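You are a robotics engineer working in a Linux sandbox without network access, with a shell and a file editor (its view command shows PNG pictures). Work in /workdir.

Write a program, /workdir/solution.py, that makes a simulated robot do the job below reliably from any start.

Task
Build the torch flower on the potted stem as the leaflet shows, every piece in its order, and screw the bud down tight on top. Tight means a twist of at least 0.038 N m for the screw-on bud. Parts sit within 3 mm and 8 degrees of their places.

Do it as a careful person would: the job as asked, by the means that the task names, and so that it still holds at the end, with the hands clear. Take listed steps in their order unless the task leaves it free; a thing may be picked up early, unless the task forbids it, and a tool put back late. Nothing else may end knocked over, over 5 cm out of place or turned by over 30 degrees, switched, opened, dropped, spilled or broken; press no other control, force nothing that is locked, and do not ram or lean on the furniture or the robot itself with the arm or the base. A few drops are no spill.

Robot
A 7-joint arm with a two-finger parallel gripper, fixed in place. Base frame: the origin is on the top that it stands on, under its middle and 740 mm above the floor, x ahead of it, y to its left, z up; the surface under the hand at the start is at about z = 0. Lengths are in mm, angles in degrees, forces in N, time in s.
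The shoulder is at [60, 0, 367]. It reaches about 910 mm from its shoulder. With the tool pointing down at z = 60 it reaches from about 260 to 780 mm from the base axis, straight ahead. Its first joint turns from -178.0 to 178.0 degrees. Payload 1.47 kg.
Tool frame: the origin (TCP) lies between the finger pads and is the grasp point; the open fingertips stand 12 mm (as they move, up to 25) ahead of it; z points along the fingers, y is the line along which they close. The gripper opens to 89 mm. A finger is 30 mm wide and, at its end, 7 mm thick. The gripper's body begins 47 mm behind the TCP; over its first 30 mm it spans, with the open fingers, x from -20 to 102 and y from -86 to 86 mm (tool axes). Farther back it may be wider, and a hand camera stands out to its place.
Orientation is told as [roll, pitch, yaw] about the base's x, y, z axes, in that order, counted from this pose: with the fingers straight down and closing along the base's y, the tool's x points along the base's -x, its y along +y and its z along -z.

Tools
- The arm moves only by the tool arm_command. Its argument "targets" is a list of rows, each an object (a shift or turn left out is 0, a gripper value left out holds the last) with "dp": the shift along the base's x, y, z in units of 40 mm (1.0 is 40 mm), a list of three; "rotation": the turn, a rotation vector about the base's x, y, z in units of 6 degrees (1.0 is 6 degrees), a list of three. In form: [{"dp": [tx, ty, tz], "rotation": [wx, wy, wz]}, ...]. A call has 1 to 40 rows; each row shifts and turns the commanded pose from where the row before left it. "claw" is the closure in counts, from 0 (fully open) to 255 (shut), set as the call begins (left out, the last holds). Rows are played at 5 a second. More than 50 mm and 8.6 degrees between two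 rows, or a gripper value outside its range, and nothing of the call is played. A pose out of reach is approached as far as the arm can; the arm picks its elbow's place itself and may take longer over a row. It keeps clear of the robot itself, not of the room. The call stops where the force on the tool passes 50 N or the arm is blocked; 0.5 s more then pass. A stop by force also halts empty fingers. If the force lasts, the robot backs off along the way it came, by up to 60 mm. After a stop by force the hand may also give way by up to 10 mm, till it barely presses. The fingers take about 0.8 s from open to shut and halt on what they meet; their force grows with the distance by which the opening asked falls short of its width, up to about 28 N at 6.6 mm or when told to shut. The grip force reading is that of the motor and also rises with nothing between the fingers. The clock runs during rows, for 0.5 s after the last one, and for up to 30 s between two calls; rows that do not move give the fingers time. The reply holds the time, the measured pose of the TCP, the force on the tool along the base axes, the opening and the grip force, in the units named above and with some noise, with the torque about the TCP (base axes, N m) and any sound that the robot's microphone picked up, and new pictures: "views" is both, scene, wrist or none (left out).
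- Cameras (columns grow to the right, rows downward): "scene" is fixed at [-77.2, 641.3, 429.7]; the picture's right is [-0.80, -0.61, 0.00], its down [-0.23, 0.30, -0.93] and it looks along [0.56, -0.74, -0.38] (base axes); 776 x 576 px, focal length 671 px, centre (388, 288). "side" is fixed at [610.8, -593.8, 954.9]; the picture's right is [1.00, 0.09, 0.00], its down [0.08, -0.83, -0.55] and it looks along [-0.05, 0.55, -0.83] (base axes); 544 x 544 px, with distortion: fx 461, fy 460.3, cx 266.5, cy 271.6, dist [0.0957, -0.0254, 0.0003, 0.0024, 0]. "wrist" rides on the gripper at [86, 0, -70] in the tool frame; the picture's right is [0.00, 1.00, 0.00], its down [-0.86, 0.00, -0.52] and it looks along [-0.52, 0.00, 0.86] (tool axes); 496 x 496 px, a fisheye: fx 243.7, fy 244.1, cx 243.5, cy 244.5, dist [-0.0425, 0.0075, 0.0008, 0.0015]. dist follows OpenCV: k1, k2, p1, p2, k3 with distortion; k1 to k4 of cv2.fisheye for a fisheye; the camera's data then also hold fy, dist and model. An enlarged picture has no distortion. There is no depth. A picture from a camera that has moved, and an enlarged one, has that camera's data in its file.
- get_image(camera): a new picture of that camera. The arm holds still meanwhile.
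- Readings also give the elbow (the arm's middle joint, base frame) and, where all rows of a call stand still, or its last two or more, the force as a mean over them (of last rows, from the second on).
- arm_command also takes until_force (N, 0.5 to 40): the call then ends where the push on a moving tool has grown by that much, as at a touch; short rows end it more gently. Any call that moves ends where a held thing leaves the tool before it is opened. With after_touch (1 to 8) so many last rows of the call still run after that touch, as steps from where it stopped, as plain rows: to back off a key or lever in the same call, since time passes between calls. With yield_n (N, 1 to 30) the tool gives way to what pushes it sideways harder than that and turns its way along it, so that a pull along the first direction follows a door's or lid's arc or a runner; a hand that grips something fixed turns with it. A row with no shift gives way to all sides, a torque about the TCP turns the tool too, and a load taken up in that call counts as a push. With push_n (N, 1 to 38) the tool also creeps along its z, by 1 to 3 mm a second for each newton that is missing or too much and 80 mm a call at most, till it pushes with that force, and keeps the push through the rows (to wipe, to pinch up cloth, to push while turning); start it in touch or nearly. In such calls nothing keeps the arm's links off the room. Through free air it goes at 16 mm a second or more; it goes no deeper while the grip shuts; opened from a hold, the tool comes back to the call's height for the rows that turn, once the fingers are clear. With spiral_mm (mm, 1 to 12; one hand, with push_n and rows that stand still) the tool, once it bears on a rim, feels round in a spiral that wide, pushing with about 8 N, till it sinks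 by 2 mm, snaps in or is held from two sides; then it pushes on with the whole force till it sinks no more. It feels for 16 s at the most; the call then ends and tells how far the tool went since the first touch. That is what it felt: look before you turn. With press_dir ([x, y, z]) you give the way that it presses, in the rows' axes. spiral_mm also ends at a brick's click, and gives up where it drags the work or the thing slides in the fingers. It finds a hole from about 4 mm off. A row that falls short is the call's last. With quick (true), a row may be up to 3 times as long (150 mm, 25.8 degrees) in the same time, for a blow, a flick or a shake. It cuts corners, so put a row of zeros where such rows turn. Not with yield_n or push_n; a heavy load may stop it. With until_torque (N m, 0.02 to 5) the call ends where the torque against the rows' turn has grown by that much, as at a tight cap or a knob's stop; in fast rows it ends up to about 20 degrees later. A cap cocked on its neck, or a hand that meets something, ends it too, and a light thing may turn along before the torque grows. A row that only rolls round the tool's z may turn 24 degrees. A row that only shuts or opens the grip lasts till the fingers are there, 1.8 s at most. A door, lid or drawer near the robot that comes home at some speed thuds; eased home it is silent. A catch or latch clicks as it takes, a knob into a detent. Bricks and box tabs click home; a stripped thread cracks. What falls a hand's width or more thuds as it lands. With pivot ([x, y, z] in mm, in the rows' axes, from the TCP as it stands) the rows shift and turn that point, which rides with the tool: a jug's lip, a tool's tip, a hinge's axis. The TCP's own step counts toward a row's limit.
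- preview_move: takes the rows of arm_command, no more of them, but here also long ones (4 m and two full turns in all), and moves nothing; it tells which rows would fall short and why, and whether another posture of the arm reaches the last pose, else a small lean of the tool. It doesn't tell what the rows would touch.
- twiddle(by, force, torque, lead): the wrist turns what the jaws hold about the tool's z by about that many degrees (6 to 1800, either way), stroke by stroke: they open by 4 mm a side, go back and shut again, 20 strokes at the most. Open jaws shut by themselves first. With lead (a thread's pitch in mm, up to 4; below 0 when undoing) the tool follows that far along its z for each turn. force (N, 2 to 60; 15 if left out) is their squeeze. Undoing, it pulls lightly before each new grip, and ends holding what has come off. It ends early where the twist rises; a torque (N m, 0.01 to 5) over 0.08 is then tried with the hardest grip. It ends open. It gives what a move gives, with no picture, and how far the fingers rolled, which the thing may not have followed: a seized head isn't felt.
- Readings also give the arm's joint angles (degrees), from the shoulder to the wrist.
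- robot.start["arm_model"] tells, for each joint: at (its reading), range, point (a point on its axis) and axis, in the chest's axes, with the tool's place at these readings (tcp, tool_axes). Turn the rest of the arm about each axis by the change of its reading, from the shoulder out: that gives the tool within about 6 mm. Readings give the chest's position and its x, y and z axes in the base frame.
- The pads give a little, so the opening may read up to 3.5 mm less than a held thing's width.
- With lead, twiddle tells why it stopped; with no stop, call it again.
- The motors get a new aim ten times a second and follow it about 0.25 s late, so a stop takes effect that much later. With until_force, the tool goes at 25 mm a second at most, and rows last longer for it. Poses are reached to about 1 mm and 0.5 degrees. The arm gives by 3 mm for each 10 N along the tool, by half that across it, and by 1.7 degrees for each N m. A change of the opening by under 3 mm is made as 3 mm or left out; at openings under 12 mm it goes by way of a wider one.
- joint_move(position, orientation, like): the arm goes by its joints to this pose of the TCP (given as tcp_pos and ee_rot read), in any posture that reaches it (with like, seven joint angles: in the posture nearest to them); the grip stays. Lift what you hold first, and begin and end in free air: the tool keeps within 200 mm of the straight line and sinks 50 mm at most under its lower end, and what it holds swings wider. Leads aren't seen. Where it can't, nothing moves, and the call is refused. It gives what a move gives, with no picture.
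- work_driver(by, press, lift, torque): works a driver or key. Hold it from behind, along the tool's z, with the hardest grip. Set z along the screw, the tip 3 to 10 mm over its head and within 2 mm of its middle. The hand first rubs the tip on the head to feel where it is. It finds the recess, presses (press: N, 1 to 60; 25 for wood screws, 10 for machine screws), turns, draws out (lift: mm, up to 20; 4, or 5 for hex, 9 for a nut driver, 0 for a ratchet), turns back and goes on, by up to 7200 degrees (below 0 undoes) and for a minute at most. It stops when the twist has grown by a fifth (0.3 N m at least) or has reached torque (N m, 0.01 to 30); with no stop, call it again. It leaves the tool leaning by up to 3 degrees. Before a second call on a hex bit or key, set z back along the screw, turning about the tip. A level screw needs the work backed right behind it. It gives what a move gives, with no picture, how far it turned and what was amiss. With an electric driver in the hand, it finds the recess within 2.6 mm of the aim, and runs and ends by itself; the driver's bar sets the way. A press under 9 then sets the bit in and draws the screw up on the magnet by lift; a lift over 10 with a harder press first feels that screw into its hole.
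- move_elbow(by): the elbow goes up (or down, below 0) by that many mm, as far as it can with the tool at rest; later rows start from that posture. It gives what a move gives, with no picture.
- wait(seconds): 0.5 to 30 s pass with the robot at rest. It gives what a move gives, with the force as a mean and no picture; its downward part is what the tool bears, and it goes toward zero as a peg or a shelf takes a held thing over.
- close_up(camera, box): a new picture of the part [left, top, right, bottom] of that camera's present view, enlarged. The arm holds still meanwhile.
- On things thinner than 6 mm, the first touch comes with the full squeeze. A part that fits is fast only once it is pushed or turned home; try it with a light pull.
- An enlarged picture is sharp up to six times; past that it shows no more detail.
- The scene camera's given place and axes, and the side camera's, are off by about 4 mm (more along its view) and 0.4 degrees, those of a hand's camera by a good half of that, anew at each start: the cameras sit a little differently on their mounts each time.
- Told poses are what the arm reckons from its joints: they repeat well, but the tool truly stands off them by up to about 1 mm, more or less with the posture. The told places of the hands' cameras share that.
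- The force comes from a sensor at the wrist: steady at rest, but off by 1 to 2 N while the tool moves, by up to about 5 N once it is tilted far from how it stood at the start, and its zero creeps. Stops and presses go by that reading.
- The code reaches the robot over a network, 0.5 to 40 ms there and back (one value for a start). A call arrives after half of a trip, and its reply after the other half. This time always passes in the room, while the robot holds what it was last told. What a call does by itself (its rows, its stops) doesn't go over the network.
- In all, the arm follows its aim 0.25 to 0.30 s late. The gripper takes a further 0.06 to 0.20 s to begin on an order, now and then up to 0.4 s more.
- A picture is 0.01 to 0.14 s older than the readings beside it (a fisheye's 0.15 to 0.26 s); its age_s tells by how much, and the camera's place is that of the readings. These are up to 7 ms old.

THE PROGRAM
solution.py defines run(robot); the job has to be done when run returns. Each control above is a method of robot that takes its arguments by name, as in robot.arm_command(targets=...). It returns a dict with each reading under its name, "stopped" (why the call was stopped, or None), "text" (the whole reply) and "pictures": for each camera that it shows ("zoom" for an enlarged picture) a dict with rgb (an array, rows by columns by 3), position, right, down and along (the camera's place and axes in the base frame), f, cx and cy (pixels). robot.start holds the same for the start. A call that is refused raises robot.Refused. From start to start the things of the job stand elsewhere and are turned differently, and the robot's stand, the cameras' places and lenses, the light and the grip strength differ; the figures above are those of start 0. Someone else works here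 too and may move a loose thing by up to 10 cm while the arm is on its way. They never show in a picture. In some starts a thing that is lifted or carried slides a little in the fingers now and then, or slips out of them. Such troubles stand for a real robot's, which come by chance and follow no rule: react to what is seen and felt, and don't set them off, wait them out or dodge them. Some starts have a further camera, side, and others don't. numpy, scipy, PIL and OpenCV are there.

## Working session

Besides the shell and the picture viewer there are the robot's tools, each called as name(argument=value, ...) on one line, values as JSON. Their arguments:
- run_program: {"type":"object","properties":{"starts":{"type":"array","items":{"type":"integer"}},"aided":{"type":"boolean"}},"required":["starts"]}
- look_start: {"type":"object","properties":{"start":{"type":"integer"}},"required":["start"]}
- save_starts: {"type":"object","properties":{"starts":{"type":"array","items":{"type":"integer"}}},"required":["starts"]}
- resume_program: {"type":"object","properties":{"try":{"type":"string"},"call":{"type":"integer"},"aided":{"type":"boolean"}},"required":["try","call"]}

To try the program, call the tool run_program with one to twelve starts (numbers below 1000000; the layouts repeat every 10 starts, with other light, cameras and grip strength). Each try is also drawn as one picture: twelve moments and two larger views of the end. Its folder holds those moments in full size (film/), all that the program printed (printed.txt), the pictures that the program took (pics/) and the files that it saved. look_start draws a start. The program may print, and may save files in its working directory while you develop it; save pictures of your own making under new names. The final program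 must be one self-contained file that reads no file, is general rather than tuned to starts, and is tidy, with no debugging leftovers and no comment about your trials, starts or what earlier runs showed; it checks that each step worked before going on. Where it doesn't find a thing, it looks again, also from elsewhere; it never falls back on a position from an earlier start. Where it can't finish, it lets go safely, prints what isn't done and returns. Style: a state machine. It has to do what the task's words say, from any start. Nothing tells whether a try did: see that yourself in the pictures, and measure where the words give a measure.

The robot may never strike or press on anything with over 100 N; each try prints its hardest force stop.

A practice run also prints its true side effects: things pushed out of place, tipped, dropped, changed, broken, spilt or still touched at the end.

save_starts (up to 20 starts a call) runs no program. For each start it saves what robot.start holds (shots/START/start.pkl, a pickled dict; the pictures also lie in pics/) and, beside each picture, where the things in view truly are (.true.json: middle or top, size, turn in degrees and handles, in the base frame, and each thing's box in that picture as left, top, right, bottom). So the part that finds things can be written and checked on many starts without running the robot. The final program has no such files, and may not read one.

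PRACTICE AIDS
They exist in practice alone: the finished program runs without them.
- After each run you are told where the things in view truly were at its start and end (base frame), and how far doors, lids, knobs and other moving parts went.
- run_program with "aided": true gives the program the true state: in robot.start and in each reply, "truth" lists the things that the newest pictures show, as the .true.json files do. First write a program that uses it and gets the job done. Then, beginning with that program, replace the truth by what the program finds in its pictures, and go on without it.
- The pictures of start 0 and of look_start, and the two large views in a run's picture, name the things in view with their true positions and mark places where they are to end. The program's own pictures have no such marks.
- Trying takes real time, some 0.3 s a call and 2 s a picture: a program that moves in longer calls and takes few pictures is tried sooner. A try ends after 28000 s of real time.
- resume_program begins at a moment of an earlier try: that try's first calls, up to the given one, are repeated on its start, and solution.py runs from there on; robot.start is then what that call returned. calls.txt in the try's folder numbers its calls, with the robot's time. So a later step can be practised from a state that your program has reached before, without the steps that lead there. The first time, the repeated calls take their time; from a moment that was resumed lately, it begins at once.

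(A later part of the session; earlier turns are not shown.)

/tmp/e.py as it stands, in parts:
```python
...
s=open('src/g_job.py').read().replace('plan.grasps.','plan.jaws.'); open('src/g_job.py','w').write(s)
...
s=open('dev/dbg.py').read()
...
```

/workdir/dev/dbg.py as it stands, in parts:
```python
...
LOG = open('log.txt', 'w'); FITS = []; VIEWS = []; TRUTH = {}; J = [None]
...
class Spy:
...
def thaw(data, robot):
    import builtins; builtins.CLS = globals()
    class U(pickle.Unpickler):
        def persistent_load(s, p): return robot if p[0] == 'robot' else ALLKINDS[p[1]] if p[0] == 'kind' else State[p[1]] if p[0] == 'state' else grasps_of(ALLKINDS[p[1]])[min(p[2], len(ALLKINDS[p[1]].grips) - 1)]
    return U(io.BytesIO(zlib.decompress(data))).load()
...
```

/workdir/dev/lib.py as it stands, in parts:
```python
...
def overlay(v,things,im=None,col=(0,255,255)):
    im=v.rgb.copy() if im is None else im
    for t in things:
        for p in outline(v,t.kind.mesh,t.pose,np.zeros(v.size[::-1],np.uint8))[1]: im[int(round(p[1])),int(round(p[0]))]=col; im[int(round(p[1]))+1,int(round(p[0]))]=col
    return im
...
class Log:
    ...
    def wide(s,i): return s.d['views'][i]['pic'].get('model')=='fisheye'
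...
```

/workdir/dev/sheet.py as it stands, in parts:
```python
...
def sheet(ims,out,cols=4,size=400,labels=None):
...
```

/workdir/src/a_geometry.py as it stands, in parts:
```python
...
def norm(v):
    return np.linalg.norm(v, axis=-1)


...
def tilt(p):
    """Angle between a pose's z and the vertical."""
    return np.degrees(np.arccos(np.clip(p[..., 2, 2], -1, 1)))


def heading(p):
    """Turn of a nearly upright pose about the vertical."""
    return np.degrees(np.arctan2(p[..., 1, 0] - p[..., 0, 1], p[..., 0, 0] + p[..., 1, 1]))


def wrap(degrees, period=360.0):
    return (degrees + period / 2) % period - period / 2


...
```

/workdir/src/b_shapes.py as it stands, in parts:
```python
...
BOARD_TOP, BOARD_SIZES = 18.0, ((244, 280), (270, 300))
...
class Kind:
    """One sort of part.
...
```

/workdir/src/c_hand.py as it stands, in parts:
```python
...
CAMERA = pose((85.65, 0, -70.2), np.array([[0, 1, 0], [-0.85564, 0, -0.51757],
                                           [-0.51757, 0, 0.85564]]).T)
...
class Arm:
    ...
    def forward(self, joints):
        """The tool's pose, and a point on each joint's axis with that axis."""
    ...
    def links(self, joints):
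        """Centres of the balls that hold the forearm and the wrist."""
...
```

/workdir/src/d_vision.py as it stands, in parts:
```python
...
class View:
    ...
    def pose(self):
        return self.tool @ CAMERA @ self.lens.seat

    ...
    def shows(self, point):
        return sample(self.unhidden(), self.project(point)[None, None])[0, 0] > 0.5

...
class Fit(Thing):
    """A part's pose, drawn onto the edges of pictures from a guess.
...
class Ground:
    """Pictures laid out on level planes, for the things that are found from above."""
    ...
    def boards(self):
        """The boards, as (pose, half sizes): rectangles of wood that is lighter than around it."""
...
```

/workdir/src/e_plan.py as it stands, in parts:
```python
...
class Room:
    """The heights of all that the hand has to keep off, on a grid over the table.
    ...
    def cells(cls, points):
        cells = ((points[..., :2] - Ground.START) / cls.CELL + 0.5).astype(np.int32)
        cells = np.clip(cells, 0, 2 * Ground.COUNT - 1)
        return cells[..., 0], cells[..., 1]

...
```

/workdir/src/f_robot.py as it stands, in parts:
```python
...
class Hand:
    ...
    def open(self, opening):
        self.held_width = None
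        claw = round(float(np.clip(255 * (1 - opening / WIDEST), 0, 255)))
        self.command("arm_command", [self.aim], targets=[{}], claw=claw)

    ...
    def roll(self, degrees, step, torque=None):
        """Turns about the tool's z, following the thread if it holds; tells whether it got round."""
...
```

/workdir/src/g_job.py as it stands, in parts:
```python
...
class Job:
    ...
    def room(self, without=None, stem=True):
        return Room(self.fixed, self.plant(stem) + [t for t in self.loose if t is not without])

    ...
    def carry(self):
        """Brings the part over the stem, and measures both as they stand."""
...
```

run_program(starts=[65,66,67], aided=true)

```text
start 65: the program ran to its end; ended at 1289 s after 980 calls; force stops 0; side effects: none; picture: runs/029_start65/film.png
truly, at the start (base frame, mm): weighted stem pot middle [421.0, 270.0, 118.0], turned 21.0 degrees; moss disc middle [80.0, 236.0, 23.0], turned -4.0 degrees; ribbon bow middle [75.0, 314.0, 24.0], turned -4.0 degrees; leaf pair middle [137.0, 448.0, 26.0], turned -11.0 degrees; stem sleeve middle [-25.0, 421.0, 8.0], turned 116.0 degrees; leaf pair middle [237.0, 174.0, 12.0], turned -3.0 degrees; stem sleeve middle [275.0, 325.0, 8.0], turned 107.0 degrees; calyx middle [169.0, 368.0, 24.0], turned -32.0 degrees; large whorl middle [726.0, 418.0, 26.0], turned 0.0 degrees; medium whorl middle [586.0, 423.0, 26.0], turned 0.0 degrees; small whorl middle [735.0, 285.0, 29.0], turned 0.0 degrees; wide petal cup middle [570.0, 272.0, 35.0], turned -70.0 degrees; medium petal cup middle [583.0, 150.0, 17.0], turned -173.0 degrees; narrow petal cup middle [770.0, 204.0, 35.0], turned 67.0 degrees; screw-on bud middle [273.0, 516.0, 12.0],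 turned -107.0 degrees; whorl board middle [655.0, 335.0, 13.0], turned 0.0 degrees
truly, at the end (base frame, mm): weighted stem pot middle [422.0, 271.0, 118.0], turned 11.0 degrees; moss disc middle [422.0, 271.0, 46.0], turned -69.0 degrees; ribbon bow middle [421.0, 269.0, 57.0], turned 145.0 degrees; leaf pair middle [423.0, 271.0, 71.0], turned 151.0 degrees; stem sleeve middle [423.0, 271.0, 85.0], turned 162.0 degrees; leaf pair middle [423.0, 271.0, 101.0], turned -122.0 degrees; stem sleeve middle [422.0, 271.0, 114.0], turned 169.0 degrees; calyx middle [423.0, 270.0, 128.0], turned -71.0 degrees; large whorl middle [423.0, 268.0, 142.0], turned -84.0 degrees; medium whorl middle [420.0, 273.0, 157.0], turned 149.0 degrees; small whorl middle [422.0, 271.0, 176.0], turned -158.0 degrees; wide petal cup middle [422.0, 271.0, 196.0], turned 106.0 degrees; medium petal cup middle [422.0, 271.0, 212.0], turned -51.0 degrees; narrow petal cup middle [423.0, 271.0, 227.0], turned -48.0 degrees; screw-on bud middle [422.0, 271.0, 254.0], turned 96.0 degrees; greenery board middle [146.0, 331.0, 13.0], turned -4.0 degrees
0:survey choose reach pick carry thread release inspect; 5:choose search choose reach pick carry thread release inspect; 6:choose reach pick carry SLIPPED search choose search survey choose reach pick carry thread release inspect adjust release inspect adjust release inspect; 9:choose reach pick carry SLIPPED search choose reach pick carry thread release inspect; 12:choose reach pick carry thread release inspect adjust release inspect; 13:choose reach pick carry thread release inspect screw regrip stroke regrip stroke regrip stroke regrip stroke regrip stroke regrip stroke regrip stroke regrip stroke regrip stroke regrip stroke regrip tighten regrip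 tighten regrip tighten inspect finish

start 66: the program ran to its end; ended at 1065 s after 911 calls; force stops 0; side effects: none; picture: runs/029_start66/film.png
truly, at the start (base frame, mm): weighted stem pot middle [346.0, -337.0, 118.0], turned -69.0 degrees; moss disc middle [177.0, -43.0, 23.0], turned -81.0 degrees; ribbon bow middle [196.0, -241.0, 15.0], turned -107.0 degrees; leaf pair middle [393.0, 53.0, 26.0], turned 87.0 degrees; stem sleeve middle [299.0, -129.0, 26.0], turned 13.0 degrees; leaf pair middle [338.0, -144.0, 27.0], turned 101.0 degrees; stem sleeve middle [437.0, -258.0, 8.0], turned 32.0 degrees; calyx middle [314.0, 18.0, 24.0], turned -49.0 degrees; large whorl middle [418.0, -726.0, 26.0], turned -90.0 degrees; medium whorl middle [423.0, -585.0, 26.0], turned -90.0 degrees; small whorl middle [290.0, -765.0, 29.0], turned -106.0 degrees; wide petal cup middle [310.0, -625.0, 35.0], turned -90.0 degrees; medium petal cup middle [245.0, -560.0, 35.0], turned -90.0 degrees; narrow petal cup middle [153.0, -710.0, 17.0], turned 130.0 degrees; screw-on bud middle [263.0, -250.0, 12.0], turned 46.0 degrees; whorl board middle [335.0, -655.0, 13.0], turned -90.0 degrees
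truly, at the end (base frame, mm): weighted stem pot middle [346.0, -335.0, 118.0], turned -69.0 degrees; moss disc middle [346.0, -335.0, 46.0], turned -111.0 degrees; ribbon bow middle [345.0, -338.0, 57.0], turned 174.0 degrees; leaf pair middle [345.0, -336.0, 101.0], turned 87.0 degrees; stem sleeve middle [346.0, -335.0, 114.0], turned 14.0 degrees; leaf pair middle [345.0, -335.0, 71.0], turned 174.0 degrees; stem sleeve middle [346.0, -336.0, 85.0], turned -60.0 degrees; calyx middle [348.0, -336.0, 128.0], turned -42.0 degrees; large whorl middle [342.0, -334.0, 142.0], turned 152.0 degrees; medium whorl middle [348.0, -335.0, 157.0], turned 23.0 degrees; small whorl middle [345.0, -335.0, 176.0], turned -9.0 degrees; wide petal cup middle [345.0, -335.0, 196.0], turned 137.0 degrees; medium petal cup middle [345.0, -335.0, 212.0], turned -80.0 degrees; narrow petal cup middle [345.0, -336.0, 227.0], turned -92.0 degrees; screw-on bud middle [263.0, -250.0, 12.0], turned 46.0 degrees; greenery board middle [285.0, -86.0, 13.0], turned -81.0 degrees
Not done: screw-on bud. Stopped at the screw-on bud: it could not be put on the stem.
0:survey choose reach pick carry thread release inspect; 3:choose reach BLOCKED recover choose reach pick carry thread release inspect; 6:choose reach pick carry thread release inspect adjust release inspect; 8:choose reach pick carry SLIPPED search choose reach pick carry thread release inspect; 11:choose reach pick carry thread release inspect adjust release inspect; 13:choose search choose search choose search choose search choose search choose search choose search choose search choose search choose search choose search choose search choose give_up finish

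start 67: the program ran to its end; ended at 528 s after 455 calls; force stops 0; side effects: none; picture: runs/029_start67/film.png
truly, at the start (base frame, mm): weighted stem pot middle [502.0, -104.0, 118.0], turned -128.0 degrees; moss disc middle [191.0, 83.0, 23.0], turned -29.0 degrees; ribbon bow middle [332.0, 288.0, 10.0], turned -29.0 degrees; leaf pair middle [309.0, 252.0, 26.0], turned -29.0 degrees; stem sleeve middle [198.0, 175.0, 26.0], turned -3.0 degrees; leaf pair middle [277.0, 195.0, 26.0], turned -29.0 degrees; stem sleeve middle [180.0, 206.0, 8.0], turned 131.0 degrees; calyx middle [339.0, -5.0, 24.0], turned 128.0 degrees; large whorl middle [804.0, -223.0, 26.0], turned -44.0 degrees; medium whorl middle [706.0, -123.0, 26.0], turned -44.0 degrees; small whorl middle [697.0, -378.0, 29.0], turned 32.0 degrees; wide petal cup middle [597.0, -166.0, 35.0], turned -40.0 degrees; medium petal cup middle [534.0, -262.0, 35.0], turned 171.0 degrees; narrow petal cup middle [593.0, -406.0, 17.0], turned -44.0 degrees; screw-on bud middle [455.0, 99.0, 12.0], turned -146.0 degrees; greenery board middle [292.0, 141.0, 13.0], turned -29.0 degrees
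truly, at the end (base frame, mm): weighted stem pot middle [502.0, -104.0, 118.0], turned -128.0 degrees; moss disc middle [502.0, -105.0, 47.0], turned -82.0 degrees; ribbon bow middle [501.0, -106.0, 57.0], turned 153.0 degrees; leaf pair middle [502.0, -104.0, 71.0], turned 153.0 degrees; stem sleeve middle [502.0, -105.0, 85.0], turned 33.0 degrees; leaf pair middle [502.0, -104.0, 101.0], turned 64.0 degrees; stem sleeve middle [180.0, 206.0, 8.0], turned 131.0 degrees; calyx middle [339.0, -5.0, 24.0], turned 128.0 degrees; large whorl middle [804.0, -223.0, 26.0], turned -44.0 degrees; medium whorl middle [706.0, -123.0, 26.0], turned -44.0 degrees; small whorl middle [697.0, -378.0, 29.0], turned 32.0 degrees; wide petal cup middle [597.0, -166.0, 35.0], turned -40.0 degrees; medium petal cup middle [534.0, -262.0, 35.0], turned 171.0 degrees; narrow petal cup middle [593.0, -406.0, 17.0], turned -44.0 degrees; screw-on bud middle [455.0, 99.0, 12.0], turned -146.0 degrees; yellow t-shirt middle [71.0, 379.0, 35.0], its own corners (two of the hem, then the upper outer ends) [[95.0, 439.0, 1.0], [93.0, 370.0, 1.0], [-11.0, 314.0, 2.0], [26.0, 390.0, 1.0]], the middle of its top edge [45.0, 383.0, 77.0], 17% lying open
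Not done: stem sleeve, calyx, large whorl, medium whorl, small whorl, wide petal cup, medium petal cup, narrow petal cup, screw-on bud. Stopped at the stem sleeve: it could not be put on the stem.
0:survey choose reach pick carry thread release inspect; 3:choose reach pick carry thread release inspect adjust release inspect; 5:choose search choose search choose search choose search choose search choose search choose search choose search choose search choose search choose search choose search choose give_up finish
```

```bash
cd /workdir && cat > dev/snap.py <<'E'
exec(open('/workdir/dev/lib.py').read())
import os; os.chdir('/tmp'); exec(open('/workdir/dev/dbg.py').read()); LOG=sys.stdout; T0=time.time()
class R: n=0
def snap(run,n,state='choose',k=0):
    d=sorted(glob.glob(f'/workdir/runs/{run}*'))[-1]
    S=[s for s in pickle.load(open(d+'/snaps.pkl','rb')) if s[1]==state and s[2]==int(n)]
    job=J[0]=thaw(S[k][3],R()); job.hand.robot=Spy.__new__(Spy); job.hand.robot.n=0
    return job
def hmap(room,thing,r=70):
    c=Room.cells(thing.middle); im=room.near[c[0]-r:c[0]+r,c[1]-r:c[1]+r]
    im=cv2.applyColorMap(np.uint8(np.clip(np.sqrt(im)*16,0,255)),cv2.COLORMAP_JET)
    x,y=Room.cells(thing.points); im[x-c[0]+r,y-c[1]+r]=(255,255,255)
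    return cv2.resize(im,None,fx=4,fy=4,interpolation=0)[::-1,::-1,::-1]
E
cat > dev/t38.py <<'E'
exec(open('/workdir/dev/snap.py').read())
ims=[]
for r,n in (('029_start66',13),('029_start67',5)):
    job=snap(r,n); t=[t for t in job.loose if t.kind is job.kind][0]; print(t.middle,tilt(t.pose),t.pose[:3,2]); ims.append(hmap(job.room(t),t))
    L=Log(r); f=[f for f in L.fits if f['state']=='search' and f['n']==n][-1]; ims.append(L[f['views'][0]].rgb)
sheet(ims,'/workdir/v/a.png',4,400,['']*4)
E
python dev/t38.py
```

```text
[ 263.7 -251.5   11.5] 88.06380212440067 [ 0.7 -0.7  0. ]
[179.9 205.6   8.6] 1.7498379038688328 [0. 0. 1.]
```

View /workdir/v/a.png

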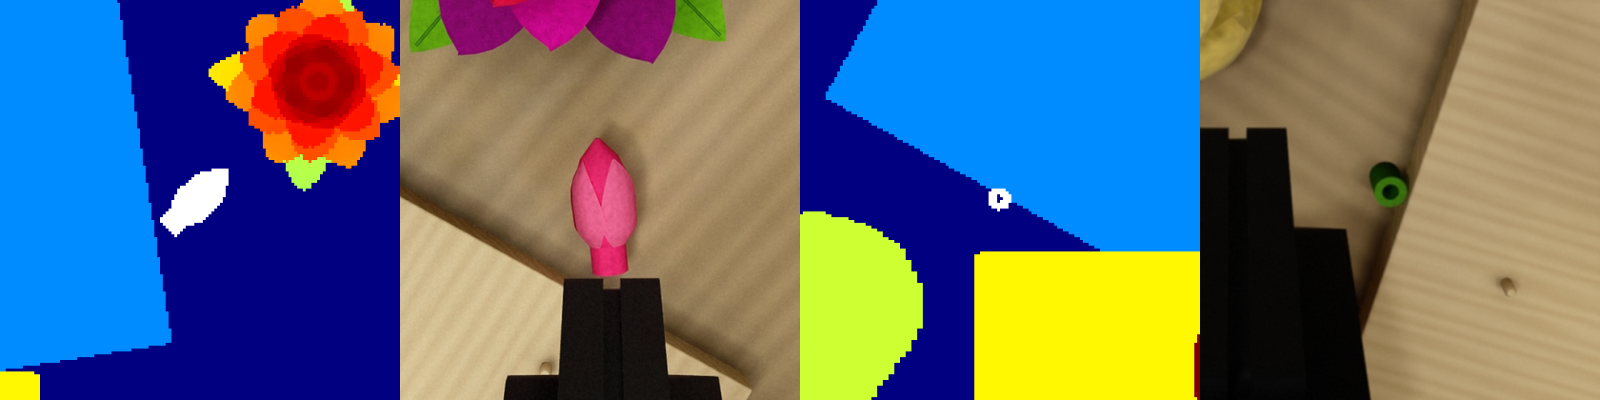

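```bash
cd /workdir && for r in 65 66; do grep -B3 -A1 "EXC Slipped" runs/029_start$r/log.txt | cut -c1-250 | grep -v "^SEARCH"; done; grep -h "found" runs/029_start65/log.txt | tail -n +15| cut -c1-150; echo;  grep -h "found" runs/029_start66/log.txt | sed -n 15,16p | cut -c1-150; grep -B4 -A3 "EXC Blocked" runs/029_start66/log.txt | cut -c1-250; python dev/t35.py 029_start66 13 | head -40
```

```text
   c330 421s arm_c {'targets': 7} [159.1, 374.4, 296.9] F [-0.1, -0.5, -0.5] T 0.05 w 16.1 [90, 3, 3, 122, -30, 82, 138]
   c331 425s joint {'position': [299.1, 370.2, 299.8], 'like': [56.0, 13.6, 1.6, 102.7, -0.9, 85.6, 0.4]} [299.0, 370.3, 299.9] F [-0.1, -0.1, -0.3] T -0.01 w 16.1 [57, 14, 1, 102, -1, 86, 0]
   c332 428s joint {'position': [457.8, 291.9, 296.3], 'like': [22.6, 24.3, 0.0, 92.7, 28.2, 89.6, -137.0]} [444.6, 299.5, 294.4] F [0.6, -1.5, -1.4] T -0.06 w 0.0 [23, 18, 2, 102, 28, 81, -132] ! the held thing left the tool; the commanded pose is n
  !EXC Slipped()
--
CARRY 9 small whorl real 485s
   c582 735s arm_c {'targets': 7} [738.6, 285.6, 295.1] F [0.0, -0.1, -1.7] T -0.01 w 16.1 [24, 58, 1, 38, -5, 76, 25]
   c583 736s joint {'position': [476.0, 219.2, 297.0], 'like': [28.3, 2.9, 0.5, 118.3, -2.7, 60.4, 13.1]} [707.6, 286.5, 310.6] F [-1.8, 0.4, 0.5] T 0.0 w 0.0 [24, 47, 2, 52, -5, 73, 22] ! the held thing left the tool; the commanded pose is now the m
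  !EXC Slipped()
   c424 541s arm_c {'targets': 4, 'until_force': 12} [421.0, -579.3, 68.6] F [0.4, -0.3, 0.1] T -0.03 w 15.0 [-55, 52, -3, 100, -3, -1, 8] hardest press of base, trunk or arm so far: 49 N
CARRY 8 medium whorl real 408s
   c425 544s arm_c {'targets': 7} [421.0, -579.7, 297.9] F [0.1, -0.3, -0.1] T -0.02 w 0.0 [-57, 25, -1, 101, -4, 24, 7] ! stopped in row 7: the held thing left the tool; the commanded pose is now the measured one heard: thud hardest press of base, t
  !EXC Slipped()
  found stem sleeve 0.88 [274.1, 323.7, 7.1] err[-0.9, -1.3, -0.9] tilt 0.4/0  0.4s
  found calyx NONE 0.4s
   !REFUSED joint_move {'position': [-107.0, 376.9, 316.0], 'like': [114.0, -27.1, 0.0, 155.8, 0.0, 23.3, -0.0]} it found no way there; nothing moved
  found calyx 1.00 [311.4, 239.4, 5.6] err[-1.6, -2.6, -0.4] tilt 0.1/0 yawerr 1.0 1.1s
  found small whorl 0.99 [709.5, 283.1, 29.1] err[-1.5, -0.9, -0.9] tilt 0.5/1 yawerr 0.4 0.5s
   !REFUSED joint_move {'position': [395.7, 308.0, 302.8], 'like': [50.8, 18.8, 0.0, 96.6, -15.3, 90.6, 151.6]} it found no way there; nothing moved

  found medium whorl 1.00 [423.1, -573.7, 32.9] err[0.1, 2.3, 0.9] tilt 20.6/21  0.7s
   !REFUSED joint_move {'position': [192.5, -312.4, 290.0], 'like': [-67.0, -40.1, 0.0, 165.7, -0.0, 31.8, 0.0]} it found no way there; nothing moved
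REACH 3 stem sleeve real 185s
   c219 241s arm_c {'targets': 1, 'claw': 190} [371.6, -282.2, 289.9] F [-0.2, 0.0, -0.2] T 0.0 w 23.1 [-51, -16, 10, 145, 1, 36, 8]
   c220 243s joint {'position': [434.0, -252.2, 293.8], 'like': [-30.3, 8.3, 4.9, 112.1, -18.4, 73.9, 74.9]} [433.6, -252.4, 294.0] F [-0.2, 0.1, -0.5] T 0.0 w 23.1 [-29, 8, 4, 112, -18, 74, 75]
   c221 245s joint {'position': [483.6, -230.9, 286.9], 'like': [-9.6, 41.5, -0.0, 77.0, -37.8, 111.5, 142.4]} [475.5, -237.6, 288.4] F [-0.1, 0.3, -0.1] T 0.03 w 23.1 [-12, 37, 1, 82, -36, 107, 136] ! the arm was blocked (hand on something outside);
  !EXC Blocked()
RECOVER 3 stem sleeve real 189s
   c222 246s arm_c {'targets': 6} [473.6, -236.3, 291.1] F [-0.1, 0.2, -0.2] T 0.02 w 23.1 [-12, 37, 0, 81, -35, 108, 135] ! stopped in row 2: the arm was blocked (hand on something outside); the commanded pose is now the measured one the wrist leant
CHOOSE 3 stem sleeve real 189s
[ 263.7 -251.5   11.5] 88.06380212440067 [ 0.7 -0.7  0. ] -1.484406752552955
pot [ 346.  -335.6] shift [[ 0.8  0.5  0.   8.5]
 [-0.5  0.8  0.  42.8]
 [ 0.   0.   1.   1.5]
 [ 0.   0.   0.   1. ]]Traceback (most recent call last):
  File "/workdir/dev/t35.py", line 24, in <module>
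    tools = shifted(raised(deepest, short), [0 * shift, shift])
  File "/workdir/src/a_geometry.py", line 64, in shifted
    return pose(by) @ p
           ~~~~^^^^
  File "/workdir/src/a_geometry.py", line 45, in pose
    out[..., :3, :3], out[..., :3, 3], out[..., 3, 3] = axes, position, 1.0
                      ~~~^^^^^^^^^^^^
ValueError: could not broadcast input array from shape (2,4,4) into shape (2,4,3)
```

```bash
cd /workdir && grep -A3 "c221 " runs/029_start66/log.txt | cut -c150-700; cat > dev/t39.py <<'E'
exec(open('/workdir/dev/snap.py').read())
job=snap('029_start66',3); arm=job.hand.arm
q=np.radians([-12,37,1,82,-36,107,136]); print(arm.links(q).round(0).tolist()); T=arm.forward(q)[0]; print(T.round(2)); print('cam',carry(T,CAMERA[None,:3,3]))
im=cv2.applyColorMap(np.uint8(np.clip(np.sqrt(job.room().near)*12,0,255)),cv2.COLORMAP_JET)
for p in arm.links(q): cv2.circle(im,tuple(int(c) for c in Room.cells(p)[::-1]),3,(255,255,255),-1)
L=Log('029_start66')
sheet([im[::-1,::-1,::-1].copy(),cv2.imread('/workdir/runs/029_start66/pics/000_scene.png')[...,::-1].copy(),*[L[i].rgb for i in range(L.n) if L.wide(i)][1:8:2]],'/workdir/v/a.png',3,520,['']*6)
E
python dev/t39.py
```

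```text
0.1] T 0.03 w 23.1 [-12, 37, 1, 82, -36, 107, 136] ! the arm was blocked (hand on something outside); the commanded pose is now the measured one the wrist leant on something, up to 31 N hardest press of base, trunk or arm so far: 31 N stopped: the arm was blocked (hand on something outside); the commanded pose is now the measured one


m was blocked (hand on something outside); the commanded pose is now the measured one the wrist leant on something, up to 49 N hardest press of base, trunk or arm so far: 49 N stopped in row 2: the arm was blocked (hand on something outside); the commanded pose is now the measured one
[[274.0, -44.0, 569.0], [329.0, -55.0, 553.0], [384.0, -66.0, 537.0], [439.0, -77.0, 520.0], [494.0, -87.0, 504.0], [549.0, -98.0, 488.0], [605.0, -109.0, 471.0], [626.0, -149.0, 397.0], [655.0, -132.0, 419.0], [630.0, -121.0, 445.0], [615.0, -129.0, 434.0]]
[[  -0.4   -0.6   -0.7  476.5]
 [  -0.4    0.8   -0.4 -236.1]
 [   0.8    0.1   -0.5  286.6]
 [   0.     0.     0.     1. ]]
cam [[ 493.1 -238.6  396.1]]
```

View /workdir/v/a.png

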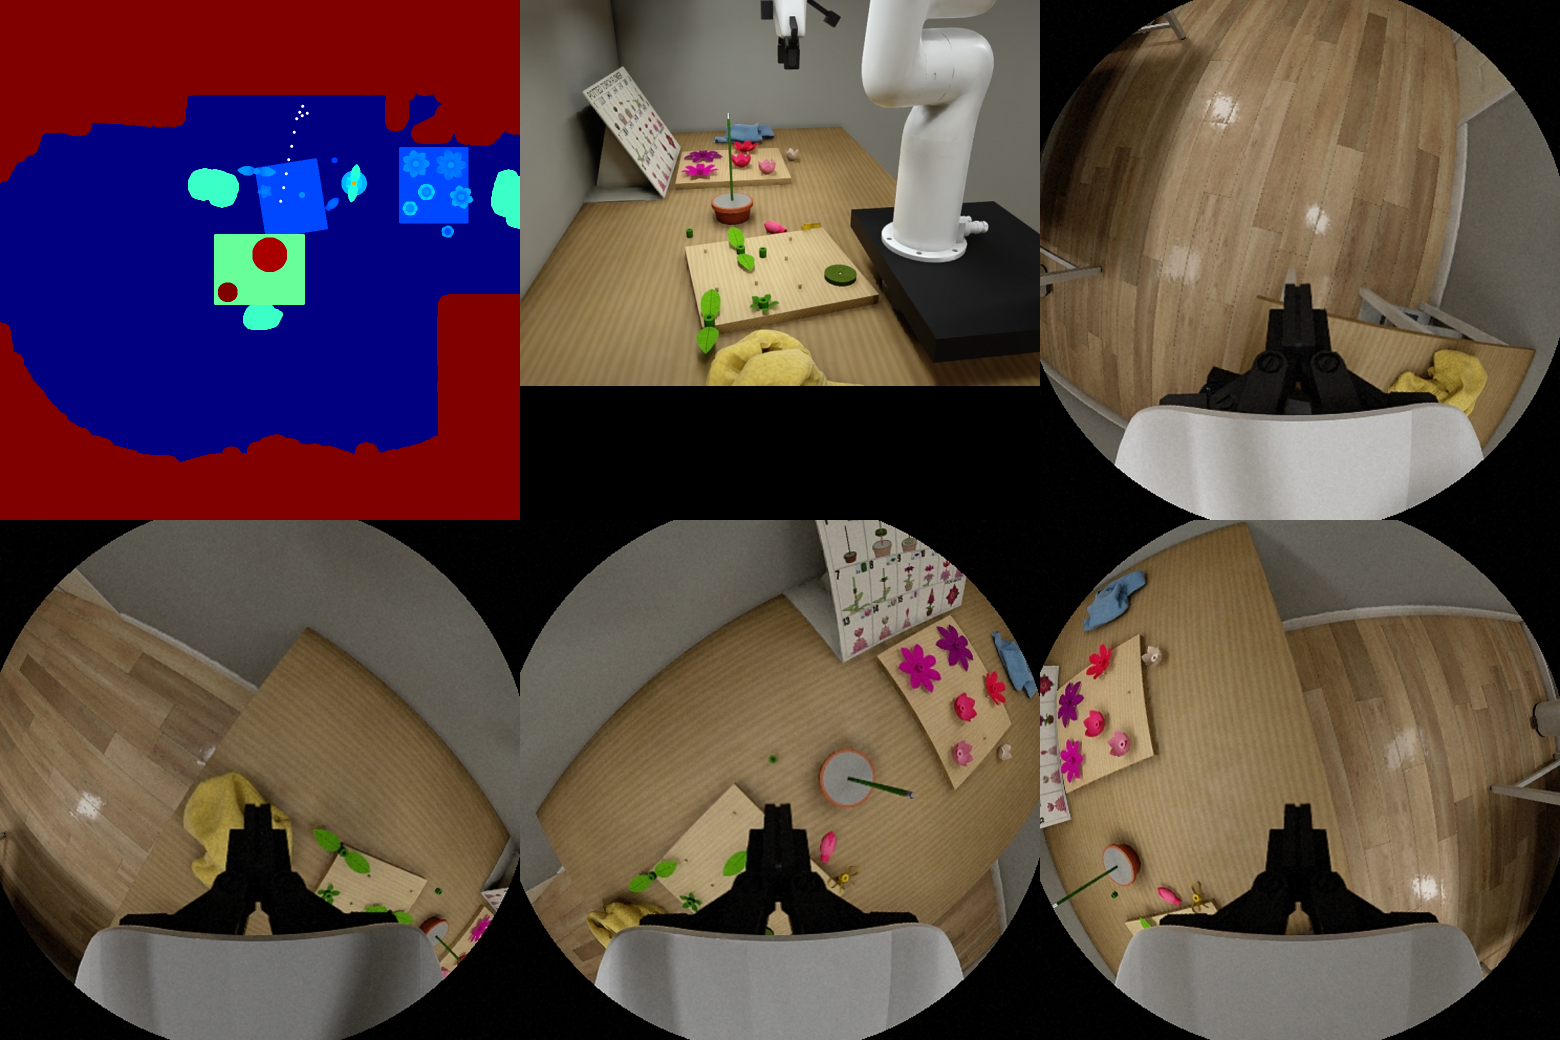

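```bash
cd /workdir && python - <<'E'
import json,glob
for s in range(10):
    o=[]
    for f in glob.glob(f'shots/{s}/pics/*.true.json')+glob.glob(f'shots/{s}/*.true.json'):
        d=json.load(open(f)); d=d if isinstance(d,list) else d.get('things',d)
        for u in d:
            if 'board' in u['name']:
                t=(u['name'][:5],u['centre'],u['size'],u['yaw'])
                if t not in o:o.append(t)
    print(s,o)
E
cat > dev/t40.py <<'E'
exec(open('/workdir/dev/lib.py').read())
def slab(halves):
    corners = np.array([(1, 1), (-1, 1), (-1, -1), (1, -1)]) * halves
    rim = np.linspace(corners, np.roll(corners, -1, 0), 20, endpoint=False, axis=1).reshape(-1, 2)
    rings = [(share, BOARD_TOP) for share in np.linspace(0, 1, 8)] + [(share, BOARD_TOP - 0.1) for share in np.linspace(1, 0, 8)]
    return Kind("board", [np.array([np.c_[share * rim, np.full(len(rim), z)] for share, z in rings])], "wood")
ims=[]
for name in sys.argv[1:]:
    L=Log(name); V=[]
    for i in range(1,L.n):
        if L.d['views'][i]['state']!='survey': break
        V.append(L[i])
    wide=[v for v in V if v.fisheye is not None]; tiles=[v for v in V if v.fisheye is None][:-6]
    T={u['name']:u for v in V for u in v.truth or [] if 'board' in u['name']}
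    for where,halves in Ground(wide).boards():
        u=min(T.values(),key=lambda u:norm(u['centre']-where[:3,3])); t0=time.time()
        k=slab(halves); out=[]
        for views in (sorted(wide,key=lambda v:norm(v.eye-where[:3,3]))[:6], sorted([v for v in tiles if v.shows(where[:3,3])],key=lambda v:norm(v.eye-where[:3,3]))[:8]):
            f=Fit(k,where,views,5,(0.01,0.01,1.5,4,4,0.01))
            out.append(f"{f.match:.2f} {(f.pose[:2,3]-u['centre'][:2]).round(1)} {wrap(heading(f.pose)-u['yaw'],90):.1f}")
        print(name,halves,(where[:2,3]-u['centre'][:2]).round(1),round(wrap(heading(where)-u['yaw'],90),1),out,f'{time.time()-t0:.0f}s')
        if len(ims)<4: ims+= [overlay(v,[f]) for v in views[:2]]
sheet(ims,'/workdir/v/a.png',4,400,['']*4)
E
python dev/t40.py 029_start67 029_start66 029_start65 028_start61 028_start63 028_start64
```

```text
0 [('green', [347.0, 136.0, 13.0], [244.0, 280.0, 26.0], -37.0)]
1 [('green', [278.0, 161.0, 13.0], [244.0, 280.0, 26.0], -45.0)]
2 [('green', [71.0, 337.0, 13.0], [244.0, 280.0, 26.0], 3.0)]
3 []
4 []
5 [('whorl', [655.0, 335.0, 13.0], [270.0, 300.0, 26.0], 0.0)]
6 [('green', [285.0, -86.0, 13.0], [244.0, 280.0, 26.0], -81.0)]
7 [('whorl', [695.0, -234.0, 13.0], [270.0, 300.0, 26.0], -44.0)]
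8 [('green', [115.0, 335.0, 13.0], [244.0, 280.0, 26.0], 0.0)]
9 [('green', [600.0, -280.0, 13.0], [244.0, 280.0, 26.0], 165.0)]
029_start67 [140. 122.] [-1.3 -0.3] 0.0 ['0.94 [ 0.  -0.5] -0.1', '0.94 [ 0.1 -0.4] -0.2'] 2s
029_start67 [150. 135.] [-0.5 -0.7] 1.0 ['0.70 [-0.3  0. ] 0.3', '0.86 [0.2 0.1] 0.2'] 1s
029_start66 [150. 135.] [ 3. -1.] 0.0 ['0.76 [ 0.7 -1.1] 0.1', '0.92 [ 0.7 -1.4] 0.0'] 2s
029_start66 [140. 122.] [ 0.  -0.5] 0.0 ['0.88 [ 0.5 -1. ] 0.0', '0.87 [ 0.5 -1. ] 0.1'] 1s
029_start65 [135. 150.] [-3. -1.] 0.0 ['0.76 [-1.2 -0.8] 0.0', '0.91 [-1.2  1.4] 0.0'] 2s
029_start65 [140. 122.] [-0.6 -0.3] 0.0 ['0.92 [-0.7 -0.4] 0.1', '0.97 [-0.7 -0.6] 0.1'] 1s
028_start61 [140. 122.] [-2.2  0.8] 1.0 ['0.93 [-1.6  0.3] 0.3', '0.95 [-1.3  0.2] 0.3'] 2s
028_start61 [150. 135.] [-2.8  1.1] 0.0 ['0.80 [-1.   0.5] -0.0', '0.93 [0.7 1.8] -0.1'] 1s
028_start63 [150. 135.] [  -2. -523.] -12.0 ['0.75 [  -1.4 -524.9] -11.9', '0.95 [  -2.  -525.6] -12.0'] 2s
028_start63 [140. 122.] [ 0.6 -0.5] -0.5 ['0.92 [-0.7  0.3] -0.5', '0.95 [-0.4  0.4] -0.5'] 1s
028_start64 [122. 140.] [1. 2.] 0.0 ['0.89 [-0.3  0.1] 0.4', '0.90 [-0.2 -0.1] 0.4'] 2s
028_start64 [135. 150.] [-3. -1.] 0.0 ['0.70 [-1.  -0.2] 0.2', '0.93 [-1.   0.3] 0.1'] 1s
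```

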